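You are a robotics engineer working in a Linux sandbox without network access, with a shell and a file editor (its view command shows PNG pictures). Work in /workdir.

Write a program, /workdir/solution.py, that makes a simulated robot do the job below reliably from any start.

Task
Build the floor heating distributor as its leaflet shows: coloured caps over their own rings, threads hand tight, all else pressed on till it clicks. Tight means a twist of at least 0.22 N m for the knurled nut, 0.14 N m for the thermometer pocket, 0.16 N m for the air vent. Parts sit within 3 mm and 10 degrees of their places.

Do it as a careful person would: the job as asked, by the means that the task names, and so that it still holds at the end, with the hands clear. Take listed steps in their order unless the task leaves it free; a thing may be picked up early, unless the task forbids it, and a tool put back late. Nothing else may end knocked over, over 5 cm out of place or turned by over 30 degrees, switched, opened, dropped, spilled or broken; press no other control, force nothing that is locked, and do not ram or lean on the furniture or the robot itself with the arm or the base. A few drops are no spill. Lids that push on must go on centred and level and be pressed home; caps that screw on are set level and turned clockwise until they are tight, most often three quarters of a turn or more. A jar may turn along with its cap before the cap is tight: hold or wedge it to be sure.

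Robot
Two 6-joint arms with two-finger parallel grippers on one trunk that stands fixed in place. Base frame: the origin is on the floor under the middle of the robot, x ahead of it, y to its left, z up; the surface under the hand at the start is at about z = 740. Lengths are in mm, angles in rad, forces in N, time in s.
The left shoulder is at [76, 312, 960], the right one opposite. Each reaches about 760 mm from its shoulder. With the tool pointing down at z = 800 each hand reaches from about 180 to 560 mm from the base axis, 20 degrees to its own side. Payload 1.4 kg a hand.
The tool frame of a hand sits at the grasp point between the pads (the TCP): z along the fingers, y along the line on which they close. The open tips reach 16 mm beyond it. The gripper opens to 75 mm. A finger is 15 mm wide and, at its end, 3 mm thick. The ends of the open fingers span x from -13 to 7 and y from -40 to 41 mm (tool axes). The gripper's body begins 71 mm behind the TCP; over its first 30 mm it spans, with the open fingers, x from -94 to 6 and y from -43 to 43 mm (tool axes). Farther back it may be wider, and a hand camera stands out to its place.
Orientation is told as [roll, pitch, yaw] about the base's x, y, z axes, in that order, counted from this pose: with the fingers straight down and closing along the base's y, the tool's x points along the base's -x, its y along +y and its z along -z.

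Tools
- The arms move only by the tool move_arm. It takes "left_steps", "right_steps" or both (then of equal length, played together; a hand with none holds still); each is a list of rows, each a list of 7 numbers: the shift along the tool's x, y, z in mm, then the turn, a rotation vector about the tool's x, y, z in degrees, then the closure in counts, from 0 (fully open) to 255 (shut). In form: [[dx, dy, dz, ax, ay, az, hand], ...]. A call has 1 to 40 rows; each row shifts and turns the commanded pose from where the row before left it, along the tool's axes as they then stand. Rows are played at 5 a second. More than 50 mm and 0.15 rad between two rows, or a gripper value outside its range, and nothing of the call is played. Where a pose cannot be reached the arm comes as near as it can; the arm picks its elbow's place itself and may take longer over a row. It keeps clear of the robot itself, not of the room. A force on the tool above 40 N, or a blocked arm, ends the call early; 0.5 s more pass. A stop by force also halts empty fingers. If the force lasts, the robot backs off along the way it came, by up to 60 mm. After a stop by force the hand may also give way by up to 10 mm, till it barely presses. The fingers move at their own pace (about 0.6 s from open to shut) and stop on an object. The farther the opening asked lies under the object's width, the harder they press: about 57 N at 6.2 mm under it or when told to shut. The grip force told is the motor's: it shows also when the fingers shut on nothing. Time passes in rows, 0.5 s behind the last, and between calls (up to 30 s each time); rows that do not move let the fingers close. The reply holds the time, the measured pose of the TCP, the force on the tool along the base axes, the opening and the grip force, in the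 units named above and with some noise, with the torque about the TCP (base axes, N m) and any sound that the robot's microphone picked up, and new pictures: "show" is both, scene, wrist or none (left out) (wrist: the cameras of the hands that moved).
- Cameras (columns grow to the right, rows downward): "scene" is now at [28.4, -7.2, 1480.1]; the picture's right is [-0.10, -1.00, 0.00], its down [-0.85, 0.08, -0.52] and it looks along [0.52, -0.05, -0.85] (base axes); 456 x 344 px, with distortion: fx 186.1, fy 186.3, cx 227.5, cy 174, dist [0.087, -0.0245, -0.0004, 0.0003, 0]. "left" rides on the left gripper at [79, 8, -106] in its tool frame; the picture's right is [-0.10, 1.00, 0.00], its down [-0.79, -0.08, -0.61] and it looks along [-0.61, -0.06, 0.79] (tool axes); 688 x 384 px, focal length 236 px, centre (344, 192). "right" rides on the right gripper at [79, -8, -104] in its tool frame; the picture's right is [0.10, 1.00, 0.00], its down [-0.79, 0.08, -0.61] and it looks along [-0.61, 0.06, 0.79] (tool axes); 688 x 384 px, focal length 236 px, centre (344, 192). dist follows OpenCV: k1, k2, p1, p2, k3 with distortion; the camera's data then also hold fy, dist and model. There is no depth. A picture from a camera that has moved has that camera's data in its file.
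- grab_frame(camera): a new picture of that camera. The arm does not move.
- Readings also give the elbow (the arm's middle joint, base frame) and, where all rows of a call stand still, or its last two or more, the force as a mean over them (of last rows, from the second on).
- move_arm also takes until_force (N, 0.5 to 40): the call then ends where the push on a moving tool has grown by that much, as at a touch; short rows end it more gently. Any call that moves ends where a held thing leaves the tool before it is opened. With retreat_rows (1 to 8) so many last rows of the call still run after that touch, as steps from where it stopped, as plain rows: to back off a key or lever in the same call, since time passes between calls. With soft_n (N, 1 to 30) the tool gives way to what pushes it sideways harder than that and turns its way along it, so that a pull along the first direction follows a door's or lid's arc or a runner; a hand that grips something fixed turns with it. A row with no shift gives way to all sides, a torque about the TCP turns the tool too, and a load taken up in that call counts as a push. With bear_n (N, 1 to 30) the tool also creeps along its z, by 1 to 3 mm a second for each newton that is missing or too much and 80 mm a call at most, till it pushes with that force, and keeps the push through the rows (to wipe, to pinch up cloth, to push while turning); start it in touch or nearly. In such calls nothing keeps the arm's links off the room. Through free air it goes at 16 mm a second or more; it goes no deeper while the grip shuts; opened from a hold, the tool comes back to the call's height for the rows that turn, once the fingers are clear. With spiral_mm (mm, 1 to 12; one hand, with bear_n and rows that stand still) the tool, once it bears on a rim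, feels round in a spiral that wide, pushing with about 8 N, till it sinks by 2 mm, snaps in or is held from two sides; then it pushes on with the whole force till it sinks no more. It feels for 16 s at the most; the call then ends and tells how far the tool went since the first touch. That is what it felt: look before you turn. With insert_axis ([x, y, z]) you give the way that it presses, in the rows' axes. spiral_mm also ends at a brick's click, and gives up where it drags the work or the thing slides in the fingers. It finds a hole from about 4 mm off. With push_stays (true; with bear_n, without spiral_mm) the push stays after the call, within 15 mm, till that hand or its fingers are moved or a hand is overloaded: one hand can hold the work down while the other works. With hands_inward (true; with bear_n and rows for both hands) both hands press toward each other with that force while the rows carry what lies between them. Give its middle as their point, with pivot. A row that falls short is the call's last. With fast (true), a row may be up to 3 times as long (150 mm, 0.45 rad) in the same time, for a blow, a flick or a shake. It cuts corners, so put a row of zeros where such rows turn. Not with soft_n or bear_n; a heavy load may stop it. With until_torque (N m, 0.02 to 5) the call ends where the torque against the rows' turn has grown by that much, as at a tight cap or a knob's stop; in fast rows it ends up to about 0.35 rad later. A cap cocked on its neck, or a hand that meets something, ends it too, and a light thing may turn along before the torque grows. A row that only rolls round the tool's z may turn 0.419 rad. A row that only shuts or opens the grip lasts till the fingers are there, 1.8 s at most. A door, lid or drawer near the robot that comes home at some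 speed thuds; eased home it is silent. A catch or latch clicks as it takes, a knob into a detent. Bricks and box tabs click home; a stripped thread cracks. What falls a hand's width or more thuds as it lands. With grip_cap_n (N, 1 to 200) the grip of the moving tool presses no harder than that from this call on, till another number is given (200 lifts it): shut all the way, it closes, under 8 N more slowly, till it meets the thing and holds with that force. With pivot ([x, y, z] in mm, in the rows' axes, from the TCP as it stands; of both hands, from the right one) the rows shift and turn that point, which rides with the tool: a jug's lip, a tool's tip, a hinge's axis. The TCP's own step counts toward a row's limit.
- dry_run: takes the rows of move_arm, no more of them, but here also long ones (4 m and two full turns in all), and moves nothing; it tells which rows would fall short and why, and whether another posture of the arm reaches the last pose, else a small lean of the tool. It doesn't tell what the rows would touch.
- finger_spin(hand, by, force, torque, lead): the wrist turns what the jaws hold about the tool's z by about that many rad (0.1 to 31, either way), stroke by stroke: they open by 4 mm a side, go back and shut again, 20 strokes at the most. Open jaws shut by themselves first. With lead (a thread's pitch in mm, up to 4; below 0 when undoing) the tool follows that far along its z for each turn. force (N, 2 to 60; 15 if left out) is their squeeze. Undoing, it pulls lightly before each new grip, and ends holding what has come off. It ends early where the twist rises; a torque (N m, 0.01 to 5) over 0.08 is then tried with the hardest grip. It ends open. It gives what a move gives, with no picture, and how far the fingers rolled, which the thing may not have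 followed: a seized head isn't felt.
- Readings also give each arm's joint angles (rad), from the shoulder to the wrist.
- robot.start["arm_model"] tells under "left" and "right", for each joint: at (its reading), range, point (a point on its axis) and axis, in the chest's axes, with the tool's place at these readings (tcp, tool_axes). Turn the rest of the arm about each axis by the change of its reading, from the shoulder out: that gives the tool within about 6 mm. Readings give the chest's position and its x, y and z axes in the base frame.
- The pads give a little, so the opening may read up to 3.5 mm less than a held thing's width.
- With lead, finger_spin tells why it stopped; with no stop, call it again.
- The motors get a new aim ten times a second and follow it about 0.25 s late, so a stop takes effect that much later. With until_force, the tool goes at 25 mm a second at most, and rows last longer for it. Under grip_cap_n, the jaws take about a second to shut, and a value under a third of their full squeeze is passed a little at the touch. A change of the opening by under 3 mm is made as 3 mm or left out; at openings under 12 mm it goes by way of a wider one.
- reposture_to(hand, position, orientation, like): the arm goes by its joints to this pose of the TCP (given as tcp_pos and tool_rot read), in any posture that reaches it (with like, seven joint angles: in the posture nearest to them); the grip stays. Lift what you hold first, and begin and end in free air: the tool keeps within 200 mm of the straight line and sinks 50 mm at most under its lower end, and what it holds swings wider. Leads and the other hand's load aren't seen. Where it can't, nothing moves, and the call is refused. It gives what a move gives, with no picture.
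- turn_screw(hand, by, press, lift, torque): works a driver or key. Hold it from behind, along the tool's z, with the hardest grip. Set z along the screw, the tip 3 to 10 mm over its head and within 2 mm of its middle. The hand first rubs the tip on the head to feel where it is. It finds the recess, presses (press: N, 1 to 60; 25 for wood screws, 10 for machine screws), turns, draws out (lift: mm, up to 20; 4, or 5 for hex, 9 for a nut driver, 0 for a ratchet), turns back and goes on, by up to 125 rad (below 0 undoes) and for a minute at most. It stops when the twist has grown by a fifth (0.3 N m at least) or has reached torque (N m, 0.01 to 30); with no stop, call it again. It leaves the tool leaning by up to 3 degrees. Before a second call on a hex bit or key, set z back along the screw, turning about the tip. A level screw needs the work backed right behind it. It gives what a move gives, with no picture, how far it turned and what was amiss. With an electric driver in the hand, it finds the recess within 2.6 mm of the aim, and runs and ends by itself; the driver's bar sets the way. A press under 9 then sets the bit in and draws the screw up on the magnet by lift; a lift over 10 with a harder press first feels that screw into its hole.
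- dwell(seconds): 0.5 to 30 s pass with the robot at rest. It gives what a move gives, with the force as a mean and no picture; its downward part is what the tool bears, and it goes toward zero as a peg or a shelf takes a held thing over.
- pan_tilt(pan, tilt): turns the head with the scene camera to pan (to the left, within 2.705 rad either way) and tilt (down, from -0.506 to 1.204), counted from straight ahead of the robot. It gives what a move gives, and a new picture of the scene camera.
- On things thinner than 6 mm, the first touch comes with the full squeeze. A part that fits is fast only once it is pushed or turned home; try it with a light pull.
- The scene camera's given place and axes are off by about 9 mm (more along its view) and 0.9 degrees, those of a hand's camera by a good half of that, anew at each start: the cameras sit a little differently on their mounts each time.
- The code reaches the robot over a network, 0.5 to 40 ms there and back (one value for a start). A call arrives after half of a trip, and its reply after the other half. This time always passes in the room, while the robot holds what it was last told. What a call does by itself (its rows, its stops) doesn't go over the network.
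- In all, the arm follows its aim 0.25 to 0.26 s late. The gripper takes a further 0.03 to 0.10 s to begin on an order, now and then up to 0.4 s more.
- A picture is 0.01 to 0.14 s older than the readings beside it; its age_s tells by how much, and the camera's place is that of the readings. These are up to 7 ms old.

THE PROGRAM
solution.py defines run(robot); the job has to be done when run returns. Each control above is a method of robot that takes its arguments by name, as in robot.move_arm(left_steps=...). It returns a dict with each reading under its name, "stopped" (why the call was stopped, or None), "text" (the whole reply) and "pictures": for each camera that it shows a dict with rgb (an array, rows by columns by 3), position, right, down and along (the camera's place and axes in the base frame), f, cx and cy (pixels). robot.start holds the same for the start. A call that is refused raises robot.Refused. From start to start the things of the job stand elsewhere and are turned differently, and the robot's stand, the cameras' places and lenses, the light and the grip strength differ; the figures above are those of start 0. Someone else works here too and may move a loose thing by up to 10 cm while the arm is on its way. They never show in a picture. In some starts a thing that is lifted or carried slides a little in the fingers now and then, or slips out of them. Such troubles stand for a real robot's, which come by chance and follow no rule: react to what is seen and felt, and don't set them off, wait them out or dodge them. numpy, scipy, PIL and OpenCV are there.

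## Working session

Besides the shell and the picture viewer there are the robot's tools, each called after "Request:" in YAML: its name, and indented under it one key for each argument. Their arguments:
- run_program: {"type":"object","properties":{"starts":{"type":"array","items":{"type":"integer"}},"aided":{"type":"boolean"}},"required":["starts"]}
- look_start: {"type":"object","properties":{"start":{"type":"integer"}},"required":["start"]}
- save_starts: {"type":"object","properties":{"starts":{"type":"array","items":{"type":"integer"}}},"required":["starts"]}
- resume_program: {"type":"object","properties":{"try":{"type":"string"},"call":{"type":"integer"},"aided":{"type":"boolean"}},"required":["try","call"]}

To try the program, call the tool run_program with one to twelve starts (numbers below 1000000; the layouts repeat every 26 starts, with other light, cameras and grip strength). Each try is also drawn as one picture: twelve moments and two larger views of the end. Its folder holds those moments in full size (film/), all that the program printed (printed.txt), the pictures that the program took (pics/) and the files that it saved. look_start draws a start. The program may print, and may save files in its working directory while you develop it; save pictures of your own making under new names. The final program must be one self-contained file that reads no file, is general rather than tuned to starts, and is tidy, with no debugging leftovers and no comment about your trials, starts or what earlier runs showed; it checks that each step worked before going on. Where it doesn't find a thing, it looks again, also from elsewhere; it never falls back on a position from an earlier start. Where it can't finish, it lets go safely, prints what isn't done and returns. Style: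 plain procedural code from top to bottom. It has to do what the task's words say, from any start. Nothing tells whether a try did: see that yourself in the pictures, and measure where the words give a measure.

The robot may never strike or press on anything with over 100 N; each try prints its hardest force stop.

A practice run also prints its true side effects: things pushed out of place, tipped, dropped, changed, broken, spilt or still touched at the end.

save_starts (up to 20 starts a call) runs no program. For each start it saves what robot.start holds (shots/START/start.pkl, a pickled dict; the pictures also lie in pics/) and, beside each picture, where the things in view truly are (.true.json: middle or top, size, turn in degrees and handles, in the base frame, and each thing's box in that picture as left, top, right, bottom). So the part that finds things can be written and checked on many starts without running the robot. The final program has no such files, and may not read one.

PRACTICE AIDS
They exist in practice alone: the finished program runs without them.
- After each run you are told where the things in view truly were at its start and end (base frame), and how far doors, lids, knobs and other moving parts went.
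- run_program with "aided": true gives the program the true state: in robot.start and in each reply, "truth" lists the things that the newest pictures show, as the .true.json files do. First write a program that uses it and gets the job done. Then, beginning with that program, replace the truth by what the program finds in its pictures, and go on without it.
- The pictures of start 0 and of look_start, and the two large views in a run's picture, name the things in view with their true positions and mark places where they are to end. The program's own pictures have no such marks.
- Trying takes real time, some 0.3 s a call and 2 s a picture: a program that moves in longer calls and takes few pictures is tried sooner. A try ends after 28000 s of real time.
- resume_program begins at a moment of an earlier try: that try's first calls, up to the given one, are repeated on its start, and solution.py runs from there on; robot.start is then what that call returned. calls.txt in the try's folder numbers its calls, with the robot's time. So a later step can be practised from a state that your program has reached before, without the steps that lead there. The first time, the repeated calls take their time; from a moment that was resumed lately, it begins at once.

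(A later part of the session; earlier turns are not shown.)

```bash
cd /workdir; ls; wc -l src/*.py dev/*.py; cat src/a_head.py src/b_models.py
```

```text
dev
pics
runs
shots
solution.py
src
start0
v
   143 src/a_head.py
   104 src/b_models.py
   214 src/c_arm.py
   257 src/d_see.py
   210 src/e_find.py
    45 src/h_survey.py
    22 dev/arm.py
    61 dev/base.py
    25 dev/cam.py
   146 dev/ex.py
    10 dev/f1.py
    28 dev/f2.py
    46 dev/f3.py
    19 dev/f4.py
    17 dev/g1.py
   110 dev/geo.py
    25 dev/kin0.py
    69 dev/lib.py
    43 dev/models.py
    18 dev/mont.py
    15 dev/rec.py
    18 dev/t1.py
    16 dev/t10.py
    10 dev/t11.py
    13 dev/t12.py
    10 dev/t13.py
    18 dev/t14.py
    16 dev/t15.py
    13 dev/t16.py
    12 dev/t17.py
    52 dev/t18.py
    26 dev/t19.py
    15 dev/t2.py
     5 dev/t20.py
    35 dev/t21.py
    20 dev/t22.py
    14 dev/t23.py
    13 dev/t24.py
     7 dev/t3.py
     8 dev/t4.py
    25 dev/t5.py
    77 dev/t6.py
    48 dev/t7.py
     9 dev/t8.py
    31 dev/t9.py
    25 dev/t9b.py
  2163 total
"""Builds the floor heating distributor of the leaflet with both arms.

Everything is worked out in the distributor's frame: the origin lies on the board under the middle
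of the bar, x points away from the robot, y to its left and z up.  Lengths are in mm, angles in rad.
A pose is a 4 x 4 matrix; a part's own z runs from its lower end to its upper end.
"""
from types import SimpleNamespace as Record

import cv2
import numpy as np

DEG = np.pi / 180
EX, EY, EZ = np.eye(3)


# ---------------------------------------------------------------------------------------- geometry

def spin(vector):
    return cv2.Rodrigues(np.asarray(vector, float))[0]


def spin_of(R):
    axis = np.array([R[2, 1] - R[1, 2], R[0, 2] - R[2, 0], R[1, 0] - R[0, 1]]) / 2
    sine, cosine = np.linalg.norm(axis), (np.trace(R[:3, :3]) - 1) / 2
    if cosine < -0.99:
        return cv2.Rodrigues(np.ascontiguousarray(R[:3, :3]))[0].ravel()
    return axis * np.arctan2(sine, cosine) / max(sine, 1e-12)


def frame(place=(0, 0, 0), turn=(0, 0, 0)):
    T = np.eye(4)
    T[:3, :3] = turn if np.ndim(turn) == 2 else spin(turn)
    T[:3, 3] = place
    return T


def inverse(T):
    return frame(-T[:3, :3].T @ T[:3, 3], T[:3, :3].T)


def carry(T, points):
    return np.asarray(points, float) @ T[:3, :3].T + T[:3, 3]


def nudge(x):
    return frame(x[:3], x[3:6])


def change(A, B):
    """The shift and turn from pose A to pose B, in A's axes."""
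    D = inverse(A) @ B
    return np.r_[D[:3, 3], spin_of(D)]


def unit(v):
    v = np.asarray(v, float)
    return v / (np.linalg.norm(v, axis=-1, keepdims=True) + 1e-12)


def length(v):
    return np.linalg.norm(v, axis=-1)


def angle(a, b):
    return np.arccos(np.clip(unit(a) @ unit(b), -1, 1))


def shifted(T, by):
    return frame(by) @ T


def turned(T, about, turn):
    return frame(about, turn) @ frame(-np.asarray(about, float)) @ T


def raised(T, by):
    return shifted(T, (0, 0, by))


# ------------------------------------------------------------------- solids made of convex pieces

def lathe(stuff, profile, T=np.eye(4), sides=20):
    """A turned body from its (radius, height) profile; with few sides, a prism over these flats."""
    a = (np.arange(sides) + 0.5) * 2 * np.pi / sides
    grow = 1.006 if sides > 8 else 1 / np.cos(np.pi / sides)
    rings = [carry(T, np.c_[grow * r * np.cos(a), grow * r * np.sin(a), np.full(sides, h)]) for r, h in profile]
    return [(stuff, rings[k], rings[k + 1]) for k in range(len(rings) - 1) if profile[k + 1][1] > profile[k][1]]


def block(stuff, x0, x1, y0, y1, z0, z1, T=np.eye(4)):
    low, high = (carry(T, [[x0, y0, z], [x1, y0, z], [x1, y1, z], [x0, y1, z]]) for z in (z0, z1))
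    return [(stuff, low, high)]


def bore(radius, T):
    """The mouth of a hole that opens along the z of T."""
    return lathe('bore', [(radius, -0.05), (radius, 0.05)], T)


def moved(pieces, T):
    return [(stuff, carry(T, low), carry(T, high)) for stuff, low, high in pieces]


def solid(pieces):
    """Faces, edges and bounding balls of a list of (stuff, lower ring, upper ring)."""
    planes, balls, ends, faces, stuffs = [], [], [], [], []
    for stuff, low, high in pieces:
        n = len(low)
        nxt = np.roll(np.arange(n), -1)
        middle = (low.mean(0) + high.mean(0)) / 2
        normals = unit(np.vstack([np.cross(low[nxt] + high[nxt] - low - high, high + high[nxt] - low - low[nxt])]
                                 + [np.cross(ring - ring.mean(0), ring[nxt] - ring.mean(0)).sum(0)
                                    for ring in (high, low)]))
        at = np.vstack([low, high[0], low[0]])
        normals *= np.sign(((at - middle) * normals).sum(1))[:, None]
        planes.append(np.c_[normals, (normals * at).sum(1)])
        balls.append([*middle, length(np.vstack([low, high]) - middle).max()])
        side, top, bottom = normals[:n], np.tile(normals[n], (n, 1)), np.tile(normals[n + 1], (n, 1))
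        edges = [(high, high[nxt], top, side), (low, low[nxt], bottom, side), (low[nxt], high[nxt], side, side[nxt])]
        for a, b, one, other in edges[:1] if stuff == 'bore' else edges:
            ends.append(np.stack([a, b], 1))
            faces.append(np.stack([one, other], 1))
            stuffs += [stuff] * n
    faces = np.vstack(faces)
    return Record(pieces=pieces, planes=planes, balls=np.array(balls), ends=np.vstack(ends), faces=faces,
                  stuff=np.array(stuffs), sharp=(faces[:, 0] * faces[:, 1]).sum(1) < 0.75)


def hidden(shape, points, eye, slack=0.25):
    """Which of the points the shape hides from the eye."""
    out = np.zeros(len(points), bool)
    rays, centres = eye - points, shape.balls[:, :3]
    square = (rays * rays).sum(1)[:, None] + 1e-9
    ahead = rays @ centres.T - (rays * points).sum(1)[:, None]
    t = np.clip(ahead / square, 0, 1)
    apart = (points * points).sum(1)[:, None] - 2 * points @ centres.T + (centres * centres).sum(1)
    near = apart - 2 * t * ahead + t * t * square < (shape.balls[:, 3] + 1) ** 2
    for k in np.flatnonzero(near.any(0)):
        i, planes = np.flatnonzero(near[:, k] & ~out), shape.planes[k]
        rate = rays[i] @ planes[:, :3].T + 1e-9
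        t = (planes[:, 3] - slack - points[i] @ planes[:, :3].T) / rate
        out[i[np.where(rate < 0, t, 0).max(1) < np.where(rate > 0, t, 1).min(1)]] = True
    return out


# ------------------------------------------------------------------------ the things of this job

TABLE = -9.0
BOARD = (-160.0, 168.0, -424.0, 474.0)
BENCH = (-420.0, 150.0, -595.0, 625.0)  # the free part of the table
BAR_TOP, SEAT_TOP = 55.4, 69.7
COLOURS = ('red', 'yellow', 'green', 'blue')
SEATS = (93.0, 31.0, -31.0, -93.0)
POCKET_Y, VENT_Y, SPINDLE_Y = 155.0, -155.0, 218.0
# The wooden holders: x, y, half width, height, bore radius, offset of the bores.
HOLDERS = {'insert': (-100, 405, 46.8, 26, 8.4, 30), 'pocket': (-70, 300, 18.6, 30, 6.4, 0),
           'dial': (-130, 230, 15.4, 33, 3.4, 0), 'vent': (-65, -245, 18.5, 13.5, 6.1, 0)}


def distributor():
    pieces = block('steel', -20, 20, -185, 185, 16.2, BAR_TOP)
    for colour, y in zip(COLOURS, SEATS):
        pieces += lathe('brass', [(11.9, BAR_TOP), (11.9, SEAT_TOP)], frame((0, y, 0)))
        pieces += bore(7.3, frame((0, y, SEAT_TOP)))
        outlet = frame((0, y, 31.3), -90 * DEG * EY)
        pieces += lathe('brass', [(8.3, 20), (8.3, 33)], outlet, 6) + lathe(colour, [(9.3, 33), (9.3, 51.3)], outlet)
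        pieces += lathe('brass', [(6.1, 51.3), (6.1, 69.8)], outlet)
    pieces += bore(5.9, frame((0, POCKET_Y, BAR_TOP))) + bore(5.9, frame((0, VENT_Y, BAR_TOP)))
    pipe, neck = frame((0, 0, 35.7), -90 * DEG * EX), frame((0, SPINDLE_Y, 0))
    pieces += lathe('brass', [(15.4, 185), (15.4, 241.2)], pipe) + lathe('brass', [(15.1, 241.2), (15.1, 252.7)], pipe, 6)
    return pieces + lathe('brass', [(8.6, 35.7), (8.6, 59.4)], neck) + block('steel', -3.4, 3.4, -3.4, 3.4, 59.4, 69.2, neck)


def holes(name):
    """Where the holder for this kind of part has its bores."""
    x, y, *_, offset = HOLDERS[name]
    return sorted({(x + a * offset, y + b * offset) for a in (1, -1) for b in (1, -1)})


def board():
    pieces = block('board', *BOARD, TABLE, 0)
    for name, (x, y, half, height, radius, _) in HOLDERS.items():
        pieces += block('wood', x - half, x + half, y - half, y + half, 0, height)
        for hole in holes(name):
            pieces += bore(radius, frame((*hole, height)))
    return pieces


FIXTURE = solid(distributor() + board())

# A finger's sections along the tool's z: z, x of the edge near the camera, x of the far edge, thickness.
FINGER = np.array([[13, 7.0, -6.7, 1.4], [4, 7.0, -15.0, 3.3], [-5, 6.9, -21.5, 4.8], [-18, 8.7, -29.7, 6.1],
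                   [-30, 8.4, -37.5, 11.6], [-50, 9.0, -53.0, 19.3]])
OPEN = 75.0


def gripper(width):
    """The gripper's pieces in the tool's axes, at this opening."""
    sections = [(-72, 9, -62, 26), (-56, 9, -57, 24), *FINGER[::-1], (16, 3, -4, 1.2)]
    pieces = block('black', -94, 8, -52, 52, -101, -68)
    for side in (1, -1):
        rings = [np.array([[near, 0, z], [near, thick, z], [far, thick, z], [far, 0, z]]) for z, near, far, thick in sections]
        rings = [(ring + width / 2 * EY) * (1, side, 1) for ring in rings]
        pieces += [('black', low, high) for low, high in zip(rings, rings[1:])]
    return pieces


def new_kind(name, pieces, rests):
    """rests: the tilts of its axis, in degrees, in which it can lie still."""
    corners = np.vstack([np.vstack(piece[1:]) for piece in pieces])
    return Record(name=name, shape=solid(pieces), stuff=pieces[0][0], corners=corners, height=round(corners[:, 2].max()),
                  reach=length(corners - (0, 0, corners[:, 2].max() / 2)).max(), rests=rests)


FLIPPED = frame(turn=np.pi * EX)
KINDS = {kind.name: kind for kind in [
    new_kind('insert', lathe('brass', [(6.6, 0), (7.3, 1.2), (7.3, 24), (11.3, 24), (11.3, 27), (6.6, 27), (6.6, 45.8)])
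             + lathe('steel', [(3.8, 45.8), (3.8, 60)]), (0, 81, 103)),
    new_kind('nut', lathe('steel', [(17, 0), (17, 18)]) + bore(7.3, frame((0, 0, 18))) + bore(12.4, FLIPPED), (0, 90, 180)),
    *[new_kind(colour, lathe(colour, [(18, 0), (18, 19.8), (14.6, 23)]) + bore(4.2, FLIPPED), (0, 90, 180)) for colour in COLOURS],
    new_kind('pocket', lathe('brass', [(4.8, 0), (5.6, 1.2), (5.6, 28)]) + lathe('brass', [(11.65, 28), (11.65, 42)], sides=6)
             + bore(3.2, frame((0, 0, 42))), (0, 75, 90, 180)),
    new_kind('dial', lathe('steel', [(2.7, 0), (2.7, 31), (20.7, 31), (20.7, 43.7)]), (0, 60, 90, 180)),
    new_kind('vent', lathe('brass', [(5.25, 0), (5.25, 9), (7.2, 9), (15.8, 17.7), (15.8, 53.7), (3.65, 53.7), (3.65, 66)]), (0, 90)),
    new_kind('tip', lathe('black', [(8.3, 0), (8.3, 14), (5.75, 16)]) + bore(4, FLIPPED), (0, 90, 180)),
    new_kind('handle', block('orange', -8.8, 8.8, -8.8, 8.8, 0, 15.5) + block('orange', -2.9, 2.9, 9.4, 29.7, 3.8, 24)
             + block('orange', -2.9, 2.9, -29.7, -9.4, 3.8, 24) + lathe('bore', [(4.1, -0.05), (4.1, 0.05)], FLIPPED, 4),
             (0, 90, 123, 180)),
]}


def ground(points):
    """The height of the board or the table under the points."""
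    x, y = points[..., 0], points[..., 1]
    return np.where((x > BOARD[0]) & (x < BOARD[1]) & (y > BOARD[2]) & (y < BOARD[3]), 0.0, TABLE)


def middle(kind, pose):
    return carry(pose, (0, 0, kind.height / 2))


def resting(kind, place, yaw, tilt):
    """The pose of a part that rests with its middle over the place and its top tilted toward the yaw."""
    T = frame((place[0], place[1], 0), spin(yaw * EZ) @ spin(tilt * EY)) @ frame((0, 0, -kind.height / 2))
    corners = carry(T, kind.corners)
    floor = BAR_TOP if abs(place[0]) < 20 and abs(place[1]) < 185 else ground(corners)
    return raised(T, (floor - corners[:, 2]).max())
```

```bash
cd /workdir; cat src/c_arm.py
```

```text
# ------------------------------------------------------------------------------------ the two arms

JOINT_LOW = np.array([-2.583, -1.536, 0.035, -1.536, 0.035, -2.059])
JOINT_HIGH = np.array([3.019, 2.059, 3.054, 1.536, 3.107, 2.059])
LINK_MASS = np.array([0, 1.47, 0.98, 0.47, 0.40, 0.9])
DOWN = np.diag([-1.0, 1, -1])
# How far an arm may differ from its drawing: joint zeros, sag under each joint's load, its foot, its camera.
ERROR_SPREAD = np.r_[[0.04] * 6, 0.001, 0.003, 0.003, 0.01, 0.02, 0.01, 15, 15, 8, [0.02] * 3, [1.2] * 3, [0.006] * 3]


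def chain(side, q):
    """The tool's pose for these joint angles, with a point and the axis of each joint."""
    points = np.array([[60, 0, 960], [80, 0, 960], [80, 0, 1224], [20, 0, 1469], [20, 0, 1543], [20, 0, 1543.0]])
    points += 300 * side * EY
    axes = np.array([-side * EZ, EY, EY, EY, -side * EX, EY])
    R, t = np.eye(3), np.zeros(3)
    for k in range(6):
        step = spin(axes[k] * q[k])
        t, points[k], axes[k] = t + R @ (points[k] - step @ points[k]), R @ points[k] + t, R @ axes[k]
        R = R @ step
    return frame(t, R) @ frame((64, 133.7 * side, 1543), side * 90 * DEG * EX), points, axes


def joints_for(side, T):
    """The elbow-up joint angles for this pose of the tool, and by how much the arm is short of straight."""
    wrist = carry(T, (-44, 0, -166.3)) - (60, 300 * side, 960)
    heading = np.arctan2(wrist[1], wrist[0])
    x, _, z = (spin(-heading * EZ) @ T[:3, :3]).T
    pitch = np.arctan2(z[0], z[2]) % (2 * np.pi)
    out, up = np.hypot(*wrist[:2]) - 20 - 74 * np.sin(pitch), wrist[2] - 74 * np.cos(pitch)
    upper, fore = 264, np.hypot(60, 245)
    cosine = (out ** 2 + up ** 2 - upper ** 2 - fore ** 2) / (2 * upper * fore)
    bend = np.arccos(np.clip(cosine, -1, 1))
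    shoulder = np.arctan2(out, up) - np.arctan2(fore * np.sin(bend), upper + fore * np.cos(bend))
    elbow = bend + np.arctan2(60, 245)
    cos, sin = np.cos(pitch), np.sin(pitch)
    roll = np.arctan2(x[1] * (sin * z[0] + cos * z[2]) - z[1] * (sin * x[0] + cos * x[2]), cos * x[0] - sin * x[2])
    q = [-side * heading, shoulder, elbow, pitch - shoulder - elbow, np.arccos(np.clip(-side * z[1], -1, 1)), -side * roll]
    return np.array(q), bend - 5 * max(cosine - 1, 0)


def joint_loads(side, q):
    """The torque of the arm's own weight about each joint, in N m."""
    T, points, axes = chain(side, q)
    centres = np.vstack([(points[:5] + points[1:]) / 2, carry(T, (-25, 0, -85))])
    lever = np.cumsum((centres * LINK_MASS[:, None])[::-1], 0)[::-1] - points * np.cumsum(LINK_MASS[::-1])[::-1, None]
    return 9.81e-3 * (lever[:, 0] * axes[:, 1] - lever[:, 1] * axes[:, 0])


def foot(arm):
    """From the robot's base frame, as this arm has it, to the distributor's frame."""
    shoulder = frame((60, 300 * arm.side, 920))
    return arm.stand @ shoulder @ nudge(arm.errors[12:18]) @ inverse(shoulder)


def true_joints(arm, q):
    return q + arm.errors[:6] + arm.errors[6:12] * joint_loads(arm.side, q)


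def true_pose(arm, q):
    """Where the tool truly is when the motors read q."""
    return foot(arm) @ chain(arm.side, true_joints(arm, q))[0] @ arm.local


def motor_joints(arm, T):
    """What the motors must read for the tool to be at T, and the room left to the joints' ends."""
    q, bend = joints_for(arm.side, inverse(foot(arm)) @ T @ inverse(arm.local))
    read = 2 * q - true_joints(arm, q)
    return read, min((np.minimum(q, read) - JOINT_LOW).min(), (JOINT_HIGH - np.maximum(q, read)).min(),
                     min(bend, bend + read[2] - q[2]) - 0.2)


def room(arm, T):
    return motor_joints(arm, T)[1]


def tool_pose(arm):
    return true_pose(arm, arm.q)


def camera_mount(arm):
    return arm.mount @ nudge(arm.errors[18:24])


def shoulder_of(arm):
    return carry(foot(arm), (60, 300 * arm.side, 960))


def heading_to(arm, place):
    away = np.asarray(place[:2]) - shoulder_of(arm)[:2]
    return np.arctan2(away[1], away[0])


def leaning(place, heading, tilt):
    """The tool's pose with level jaws and the fingers leaning from straight down toward the heading."""
    return frame(place, spin(heading * EZ) @ spin(-tilt * EY) @ DOWN)


def new_arm(name, side):
    mount = frame((79.3, 7.6 * side, -106.3), spin((90 + 5.6 * side) * DEG * EZ) @ spin(-37.7 * DEG * EX))
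    return Record(name=name, side=side, mount=mount, stand=np.eye(4), errors=np.zeros(24), local=np.eye(4),
                  sightings=[], agreed=0, grip=0, part=None, hold=None)


def take_readings(job, reply):
    job.reply = reply
    for arm in job.arms:
        roll, pitch, yaw = reply[arm.name + '_tool_rot']
        arm.read = frame(reply[arm.name + '_tcp_pos'], spin(yaw * EZ) @ spin(pitch * EY) @ spin(roll * EX) @ DOWN)
        arm.q = joints_for(arm.side, arm.read)[0]
        arm.width = reply[arm.name + '_gripper_width']
        arm.force = np.array(reply[arm.name + '_contact_force'])
        arm.torque = np.array(reply[arm.name + '_ft_torque'])


def fit_arm(arm):
    """Finds the arm's errors from all pictures in which its camera's true pose was seen."""
    arm.local = np.eye(4)
    for _ in range(3 if len(arm.sightings) < 8 else 1):
        terms = []
        for q, seen, doubt in arm.sightings:
            T, points, axes = chain(arm.side, true_joints(arm, q))
            camera = T @ camera_mount(arm)
            R, place = camera[:3, :3], camera[:3, 3]
            by_joint = np.vstack([R.T @ np.cross(axes, place - points).T, R.T @ axes.T])
            by_foot = np.block([[R.T, R.T @ np.cross(np.eye(3), place - (60, 300 * arm.side, 920)).T],
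                                [np.zeros((3, 3)), R.T]])
            slope = np.hstack([by_joint, by_joint * joint_loads(arm.side, q), by_foot, np.eye(6)])
            miss = change(foot(arm) @ camera, seen) + slope @ arm.errors
            terms.append((slope, miss, np.linalg.inv(doubt + np.diag(PLAY ** 2))))
        trust = np.ones(len(terms))
        for _ in range(6):
            normal = np.diag(ERROR_SPREAD ** -2.0) + sum(t * J.T @ W @ J for t, (J, _, W) in zip(trust, terms))
            errors = np.linalg.solve(normal, sum(t * J.T @ W @ e for t, (J, e, W) in zip(trust, terms)))
            trust = np.array([1 / (1 + (e - J @ errors) @ W @ (e - J @ errors) / 12) for J, e, W in terms])
        arm.errors = errors
    slope, miss, weight = terms[-1]
    mount = camera_mount(arm)
    arm.local = mount @ nudge(PLAY ** 2 * (weight @ (miss - slope @ errors))) @ inverse(mount)


PLAY = np.r_[[0.6] * 3, [0.002] * 3]


# -------------------------------------------------------------------------------------------- rows

def counts(width):
    return int(np.clip(round(255 * (1 - width / OPEN)), 0, 255))


def play(job, arm, aims, rest=1, **options):
    """Commands the joint angles one after another, then rests some rows; tells why it was stopped, if it was."""
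    poses = [chain(arm.side, q)[0] for q in aims]
    poses += (poses[-1:] or [arm.command]) * rest
    for first in range(0, len(poses), 40):
        batch = poses[first:first + 40]
        steps = [change(a, b) for a, b in zip([arm.command, *batch], batch)]
        rows = [[*map(float, step[:3].round(4)), *map(float, (step[3:] / DEG).round(5)), arm.grip] for step in steps]
        take_readings(job, job.robot.move_arm(**{arm.name + '_steps': rows}, **options))
        arm.command = batch[-1]
        trouble = job.reply['stopped'] or ('out of reach' in job.reply['text'] and 'out of reach')
        if trouble:
            arm.command, arm.adrift = arm.read, True
            return trouble
    return None


def aim_of(arm):
    return joints_for(arm.side, arm.command)[0]


def straight(A, B, pace):
    """Poses along the straight way from A to B, pace mm apart at the most."""
    step = change(A, B)
    n = int(max(1, np.ceil(length(step[:3]) / pace), np.ceil(length(step[3:]) / min(0.13, pace / 150))))
    return [A @ nudge(step * k / n) for k in range(1, n + 1)]


def swing(arm, q0, q1, pace):
    """Joint angles along the way from q0 to q1 by the joints."""
    ends = [chain(arm.side, q0 + (q1 - q0) * k / 8)[0] for k in range(9)]
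    steps = np.array([change(a, b) for a, b in zip(ends, ends[1:])])
    n = int(np.ceil(8 * max(length(steps[:, :3]).max() / pace, length(steps[:, 3:]).max() / 0.125, 0.1)))
    return [q0 + (q1 - q0) * k / n for k in range(1, n + 1)]


def glide(job, arm, *goals, pace=10, **options):
    """Moves the tool in straight lines through the goals."""
    poses = [T for A, B in zip([true_pose(arm, aim_of(arm)), *goals], goals) for T in straight(A, B, pace)]
    return play(job, arm, [motor_joints(arm, T)[0] for T in poses], **options)


def sweep(job, arm, q, pace=40):
    """Moves the arm by its joints."""
    arm.local = np.eye(4)
    return play(job, arm, swing(arm, aim_of(arm), q, pace))


def set_grip(job, arm, width, force=None):
    arm.grip = counts(width)
    return play(job, arm, [], rest=2, **({} if force is None else {'grip_cap_n': force}))


STIFFNESS = np.array([300, 300, 300, 10, 10, 10.0])  # N m per rad


def pushing(arm, T, point, force, torque=(0, 0, 0)):
    """The command at which the soft joints hold the tool at T while it pushes at the point with this force."""
    q = motor_joints(arm, T)[0]
    _, points, axes = chain(arm.side, true_joints(arm, q))
    points, axes = carry(foot(arm), points), axes @ foot(arm)[:3, :3].T
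    return q + (np.cross(axes, point - points) @ force / 1000 + axes @ torque) / STIFFNESS
```

```bash
cd /workdir; cat src/d_see.py
```

```text
# ------------------------------------------------------------------- fitting solids to picture edges

def lab_of(rgb):
    return cv2.cvtColor(rgb.astype(np.float32) / 255, cv2.COLOR_RGB2Lab)


def slopes_of(rgb):
    smooth = cv2.GaussianBlur(lab_of(rgb), (0, 0), 0.7) * np.float32([1, 1.5, 1.5])
    return cv2.Scharr(smooth, -1, 1, 0) / 32, cv2.Scharr(smooth, -1, 0, 1) / 32


def new_view(picture):
    return Record(rgb=picture['rgb'], focal=np.array([picture['f'], picture.get('fy', picture['f'])]),
                  centre=np.array([picture['cx'], picture['cy']]) - 0.5, dist=picture.get('dist'),
                  slopes=slopes_of(picture['rgb']), masked=np.zeros(picture['rgb'].shape[:2], bool))


def project(view, points):
    """Pixels of points given in the camera's axes."""
    flat = points[..., :2] / np.maximum(points[..., 2:], 1.0)
    if view.dist is not None:
        r2 = np.minimum((flat ** 2).sum(-1, keepdims=True), 4)
        flat = flat * (1 + view.dist[0] * r2 + view.dist[1] * r2 * r2)
    return flat * view.focal + view.centre


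def in_sight(view, points):
    """Which points, given in the camera's axes, lie in the free part of the picture."""
    uv = project(view, points)
    ok = (points[:, 2] > 25) & (uv > 2).all(1) & (uv < np.array(view.masked.shape[::-1]) - 3).all(1)
    ok[ok] = ~view.masked[tuple(uv[ok, ::-1].round().astype(int).T)]
    return ok


def sample(image, uv):
    uv = np.atleast_3d(uv.T).T.astype(np.float32) if uv.ndim == 2 else uv.astype(np.float32)
    return cv2.remap(image, uv[..., 0], uv[..., 1], cv2.INTER_CUBIC, borderMode=cv2.BORDER_CONSTANT)


def cover(view, pieces, T, grow=0):
    """The pixels that the pieces cover; T leads from their axes to the camera's."""
    mask = np.zeros(view.masked.shape, np.uint8)
    for _, low, high in pieces:
        corners = carry(T, np.vstack([low, high]))
        if corners[:, 2].max() > 25:
            uv = np.clip(project(view, corners), -3000, 3000)
            cv2.fillConvexPoly(mask, cv2.convexHull((uv * 8).round().astype(np.int32)), 1, shift=3)
    if grow:
        mask = cv2.dilate(mask, cv2.getStructuringElement(cv2.MORPH_ELLIPSE, (2 * grow + 1,) * 2))
    return mask > 0


def outline(view, shape, T, others=(), spacing=2.5):
    """Samples of the shape's visible edges; others are (shape, pose in the camera's axes) that may hide them."""
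    eye = inverse(T)[:3, 3]
    facing = (shape.faces * (eye - shape.ends.mean(1))[:, None]).sum(2) > 0
    rim = facing[:, 0] != facing[:, 1]
    edge = np.flatnonzero((rim | (facing.all(1) & shape.sharp)) & ((shape.stuff != 'bore') | facing[:, 0]))
    ends = carry(T, shape.ends[edge])
    full = length(ends[:, 1] - ends[:, 0]) * view.focal[0] / np.maximum(ends[:, :, 2].mean(1), 60)
    seen = length(np.diff(project(view, ends), axis=1)[:, 0])
    run = np.r_[0, np.cumsum(np.where(ends[:, :, 2].min(1) > 30, np.minimum(seen, 3 * full), full))] / spacing
    at = np.arange(0.5, run[-1])
    k = np.searchsorted(run, at) - 1
    edge = edge[k]
    along = shape.ends[edge, 1] - shape.ends[edge, 0]
    points = shape.ends[edge, 0] + along * ((at - run[k]) / (run[k + 1] - run[k]))[:, None]
    ok = in_sight(view, carry(T, points))
    ok[ok] = ~hidden(shape, points[ok], eye)
    for other, pose in others:
        back = inverse(pose)
        ok[ok] = ~hidden(other, carry(back @ T, points[ok]), back[:3, 3], -0.3)
    edge, along, points = edge[ok], along[ok], points[ok]
    uv = project(view, carry(T, points))
    normal = unit((project(view, carry(T, points + 0.2 * unit(along))) - uv)[:, ::-1] * (1, -1))
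    outward = project(view, carry(T, points + 0.2 * shape.faces[edge].sum(1))) - uv
    normal *= np.where((normal * outward).sum(1) < 0, -1, 1)[:, None]
    return Record(points=points, uv=uv, normal=normal, stuff=shape.stuff[edge], rim=rim[edge])


def edge_strength(along, across):
    return np.clip(along - 1.5 * across - 0.4, 0, None) / (along + 3)


def edge_maps(view):
    """How much the picture's edges stand out, for eight directions."""
    gx, gy = view.slopes
    maps = []
    for a in np.arange(8) * np.pi / 8:
        cos, sin = np.float32(np.cos(a)), np.float32(np.sin(a))
        strength = cv2.GaussianBlur(edge_strength(length(gx * cos + gy * sin), length(gy * cos - gx * sin)), (0, 0), 1.2)
        maps.append((strength - cv2.blur(strength, (15, 15))) * ~view.masked)
    return np.array(maps)


def directions(normal):
    return (np.arctan2(normal[:, 1], normal[:, 0]) / (np.pi / 8)).round().astype(int) % 8


def crossings(view, uv, normal, reach):
    """The picture's edges that are met along each normal: their offsets and strengths."""
    steps = np.arange(-reach, reach + 0.1, 0.5)
    gx, gy = (sample(slope, uv[:, None] + steps[None, :, None] * normal[:, None]) for slope in view.slopes)
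    nx, ny = normal[:, 0, None, None], normal[:, 1, None, None]
    along, across = length(gx * nx + gy * ny), length(gy * nx - gx * ny)
    before, here, after = along[:, :-2], along[:, 1:-1], along[:, 2:]
    peak = (here > before) & (here >= after)
    offset = steps[1:-1] + peak * 0.25 * (before - after) / np.minimum(before - 2 * here + after, -1e-6)
    return offset, peak * edge_strength(here, across[:, 1:-1])


def settle(sights, spread, blurs):
    """Draws outlines onto the pictures' edges.

    Each sight is (view, A, B, edges): A @ nudge(x) @ B leads from the shape's axes to the camera's, and
    edges(view, T) gives its outline.  Tells x, the share of the outlines that met an edge, and x's precision."""
    x, prior = np.zeros(6), np.diag(np.asarray(spread, float) ** -2)
    for blur in blurs:
        terms = []
        for view, A, B, edges in sights:
            o = edges(view, A @ nudge(x) @ B)
            if len(o.uv) >= 6:
                slope = [((project(view, carry(A @ nudge(x + d) @ B, o.points)) - o.uv) * o.normal).sum(1) / d.sum()
                         for d in np.diag([0.1] * 3 + [0.001] * 3)]
                terms.append((np.array(slope).T, *crossings(view, o.uv, o.normal, 3 * blur + 1)))
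        if not terms:
            return x, 0.0, 0 * prior
        slope, offset, strength = (np.vstack(column) for column in zip(*terms))
        step = np.zeros(6)
        for _ in range(6):
            miss = offset - (slope @ step)[:, None]
            weight = strength * np.exp(-0.5 * (miss / blur) ** 2)
            total = weight.sum(1) + 1e-9
            trust = total / (total + 0.1) / max(blur, 1)
            precision = slope.T @ (slope * trust[:, None])
            pull = slope.T @ (trust * (weight * miss).sum(1) / total) - prior @ (x + step)
            step += np.linalg.solve(precision + prior, pull)
        x = x + step
    return x, weight.max(1).mean(), precision


def edges_of(shape, others=(), spacing=2.5):
    return lambda view, T: outline(view, shape, T, others, spacing)


# ------------------------------------------------------------------------------------- calibration

def finger_edges(view, T):
    """The outline of the open fingers: the near edge of each back and the far edge of each pad."""
    z, near, far, thick = FINGER.T
    wires = [(np.c_[near, OPEN / 2 + thick, z], 1), (np.c_[far, np.full(6, OPEN / 2), z][:5], -1)]
    points, normal = [], []
    for wire, outward in wires:
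        for side in (1, -1):
            for a, b in zip(wire * (1, side, 1), wire[1:] * (1, side, 1)):
                (ua, va), (ub, vb) = project(view, carry(T, [a, b]))
                points += list(np.linspace(a, b, 9)[:-1] + (b - a) / 16)
                normal += [unit([vb - va, ua - ub]) * outward * side] * 8
    return Record(points=np.array(points), uv=project(view, carry(T, points)), normal=np.array(normal))


def fit_mount(arm, pictures):
    """Finds where the camera sits from how it sees the open fingers, the one dark thing in all pictures."""
    light = np.percentile([p['rgb'].max(2) for p in pictures], 80, axis=0).astype(np.uint8)
    view = new_view(dict(pictures[0], rgb=np.dstack([light] * 3)))
    light = cv2.GaussianBlur(np.log(light + np.float32(20)), (0, 0), 1.5)
    to_camera = inverse(arm.mount)
    o = finger_edges(view, to_camera)
    shifts = np.stack(np.meshgrid(*[np.arange(-22, 23, 2.0)] * 3), -1).reshape(-1, 3)
    uv = project(view, carry(to_camera, o.points) + shifts[:, None])
    contrast = sample(light, uv + 3 * o.normal) - sample(light, uv - 3 * o.normal)
    to_camera = shifted(to_camera, shifts[contrast.mean(1).argmax()])
    x, fit, _ = settle([(view, np.eye(4), to_camera, finger_edges)], [5] * 3 + [0.003] * 3, (3, 2, 1.2, 0.8, 0.8))
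    if fit > 0.4:
        arm.mount = inverse(nudge(x) @ to_camera)
    return fit > 0.4


def find_stand(picture):
    """The robot's base frame in the distributor's frame, from the green board in the scene picture."""
    view = new_view(picture)
    axes = np.array([picture['right'], picture['down'], picture['along']]).T
    cell, x0, y0 = 5.0, 200.0, -900.0
    x, y = np.meshgrid(np.arange(x0, 1150, cell), np.arange(y0, 900, cell), indexing='ij')
    ground = np.stack([x, y, np.full(x.shape, 749.0)], -1)
    lab = sample(lab_of(view.rgb), project(view, (ground - picture['position']) @ axes))
    green = cv2.GaussianBlur(np.clip(-lab[..., 1] - 0.15 * lab[..., 2], -6, 6), (0, 0), 1)
    best = (-np.inf,)
    for yaw in np.arange(-15, 16) * DEG:
        i, j = np.meshgrid(np.arange(-70, 71), np.arange(-120, 121), indexing='ij')
        u, v = cell * (i * np.cos(yaw) + j * np.sin(yaw)), cell * (j * np.cos(yaw) - i * np.sin(yaw))
        outside = np.maximum.reduce([BOARD[0] - u, u - BOARD[1], BOARD[2] - v, v - BOARD[3]])
        pattern = -np.tanh(outside / 8) * np.exp(-(outside / 40) ** 2) * np.clip((120 - u) / 40, 0, 1)
        score = cv2.filter2D(green, -1, pattern.astype(np.float32), borderType=cv2.BORDER_CONSTANT)
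        i, j = np.unravel_index(score.argmax(), score.shape)
        best = max(best, (score[i, j], x0 + cell * i, y0 + cell * j, yaw))
    return inverse(frame((best[1], best[2], 749), best[3] * EZ))


def search_fixture(view, camera, reach=36):
    """The likeliest poses of the camera near a rough one, by sliding the fixture's outline over the picture."""
    maps = [np.pad(strength, reach + 50) for strength in edge_maps(view)]
    o = outline(view, FIXTURE, inverse(camera), spacing=6)
    bins = directions(o.normal)
    size, found = 2 * reach + 1, []
    for roll in np.arange(-6, 6.1, 1.5) * DEG:
        for ahead in (-24, -12, 0, 12, 24):
            tried = camera @ nudge([0, 0, ahead, 0, 0, roll])
            uv = np.clip(project(view, carry(inverse(tried), o.points)).round().astype(int) + 50,
                         0, np.array(view.masked.shape[::-1]) + 99)
            score = sum((maps[k][v:v + size, u:u + size] for k, (u, v) in zip(bins, uv)), np.zeros((size, size), np.float32))
            v, u = np.unravel_index(score.argmax(), score.shape)
            found.append((score.max(), tried @ nudge([0, 0, 0, (v - reach) / 290, (reach - u) / 290, 0])))
    return [pose for _, pose in sorted(found, key=lambda item: -item[0])[:4]]


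def locate_camera(job, arm, view):
    """Corrects the arm's errors by the fixture's edges in this view; tells whether they were seen."""
    camera = true_pose(arm, view.q) @ camera_mount(arm)
    others = [(part.kind.shape, inverse(camera) @ pose_of(part)) for part in job.parts if part.pose is not None]
    edges = edges_of(FIXTURE, others, 3)
    if len(edges(view, inverse(camera)).uv) < 60:
        return False
    start, fit = camera, 0
    if arm.agreed >= 3:
        x, fit, precision = settle([(view, np.eye(4), inverse(camera), edges)], [2] * 3 + [0.007] * 3, (2.5, 1.5, 1, 0.8))
    if fit < 0.28 and arm.part is None:
        fits = [(*settle([(view, np.eye(4), inverse(start), edges)], [15] * 3 + [0.05] * 3, (5, 3, 2, 1.2, 0.8, 0.8)), start)
                for start in search_fixture(view, camera)]
        x, fit, precision, start = max(fits, key=lambda item: item[1])
    view.fit = fit
    seen = start @ inverse(nudge(x)) if fit else camera
    near = length(change(camera, seen)[:3]) < 7
    if fit < (0.22 if near and arm.agreed >= 3 else 0.3):
        return False
    arm.agreed += near
    doubt = np.linalg.inv(precision / 4 + np.diag([30.0 ** -2] * 3 + [0.1 ** -2] * 3))
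    arm.sightings.append((view.q, seen, doubt))
    fit_arm(arm)
    return True


def hand_view(arm, picture, q, width):
    view = new_view(picture)
    view.q, view.arm = q, arm
    view.masked = cover(view, gripper(width), inverse(arm.mount), 3)
    return view


def look(job, arm):
    """A new view of the hand's camera, with that camera's true pose."""
    view = hand_view(arm, job.robot.grab_frame(camera=arm.name)['pictures'][arm.name], arm.q, arm.width)
    view.located = locate_camera(job, arm, view)
    view.camera = tool_pose(arm) @ camera_mount(arm)
    return view
```

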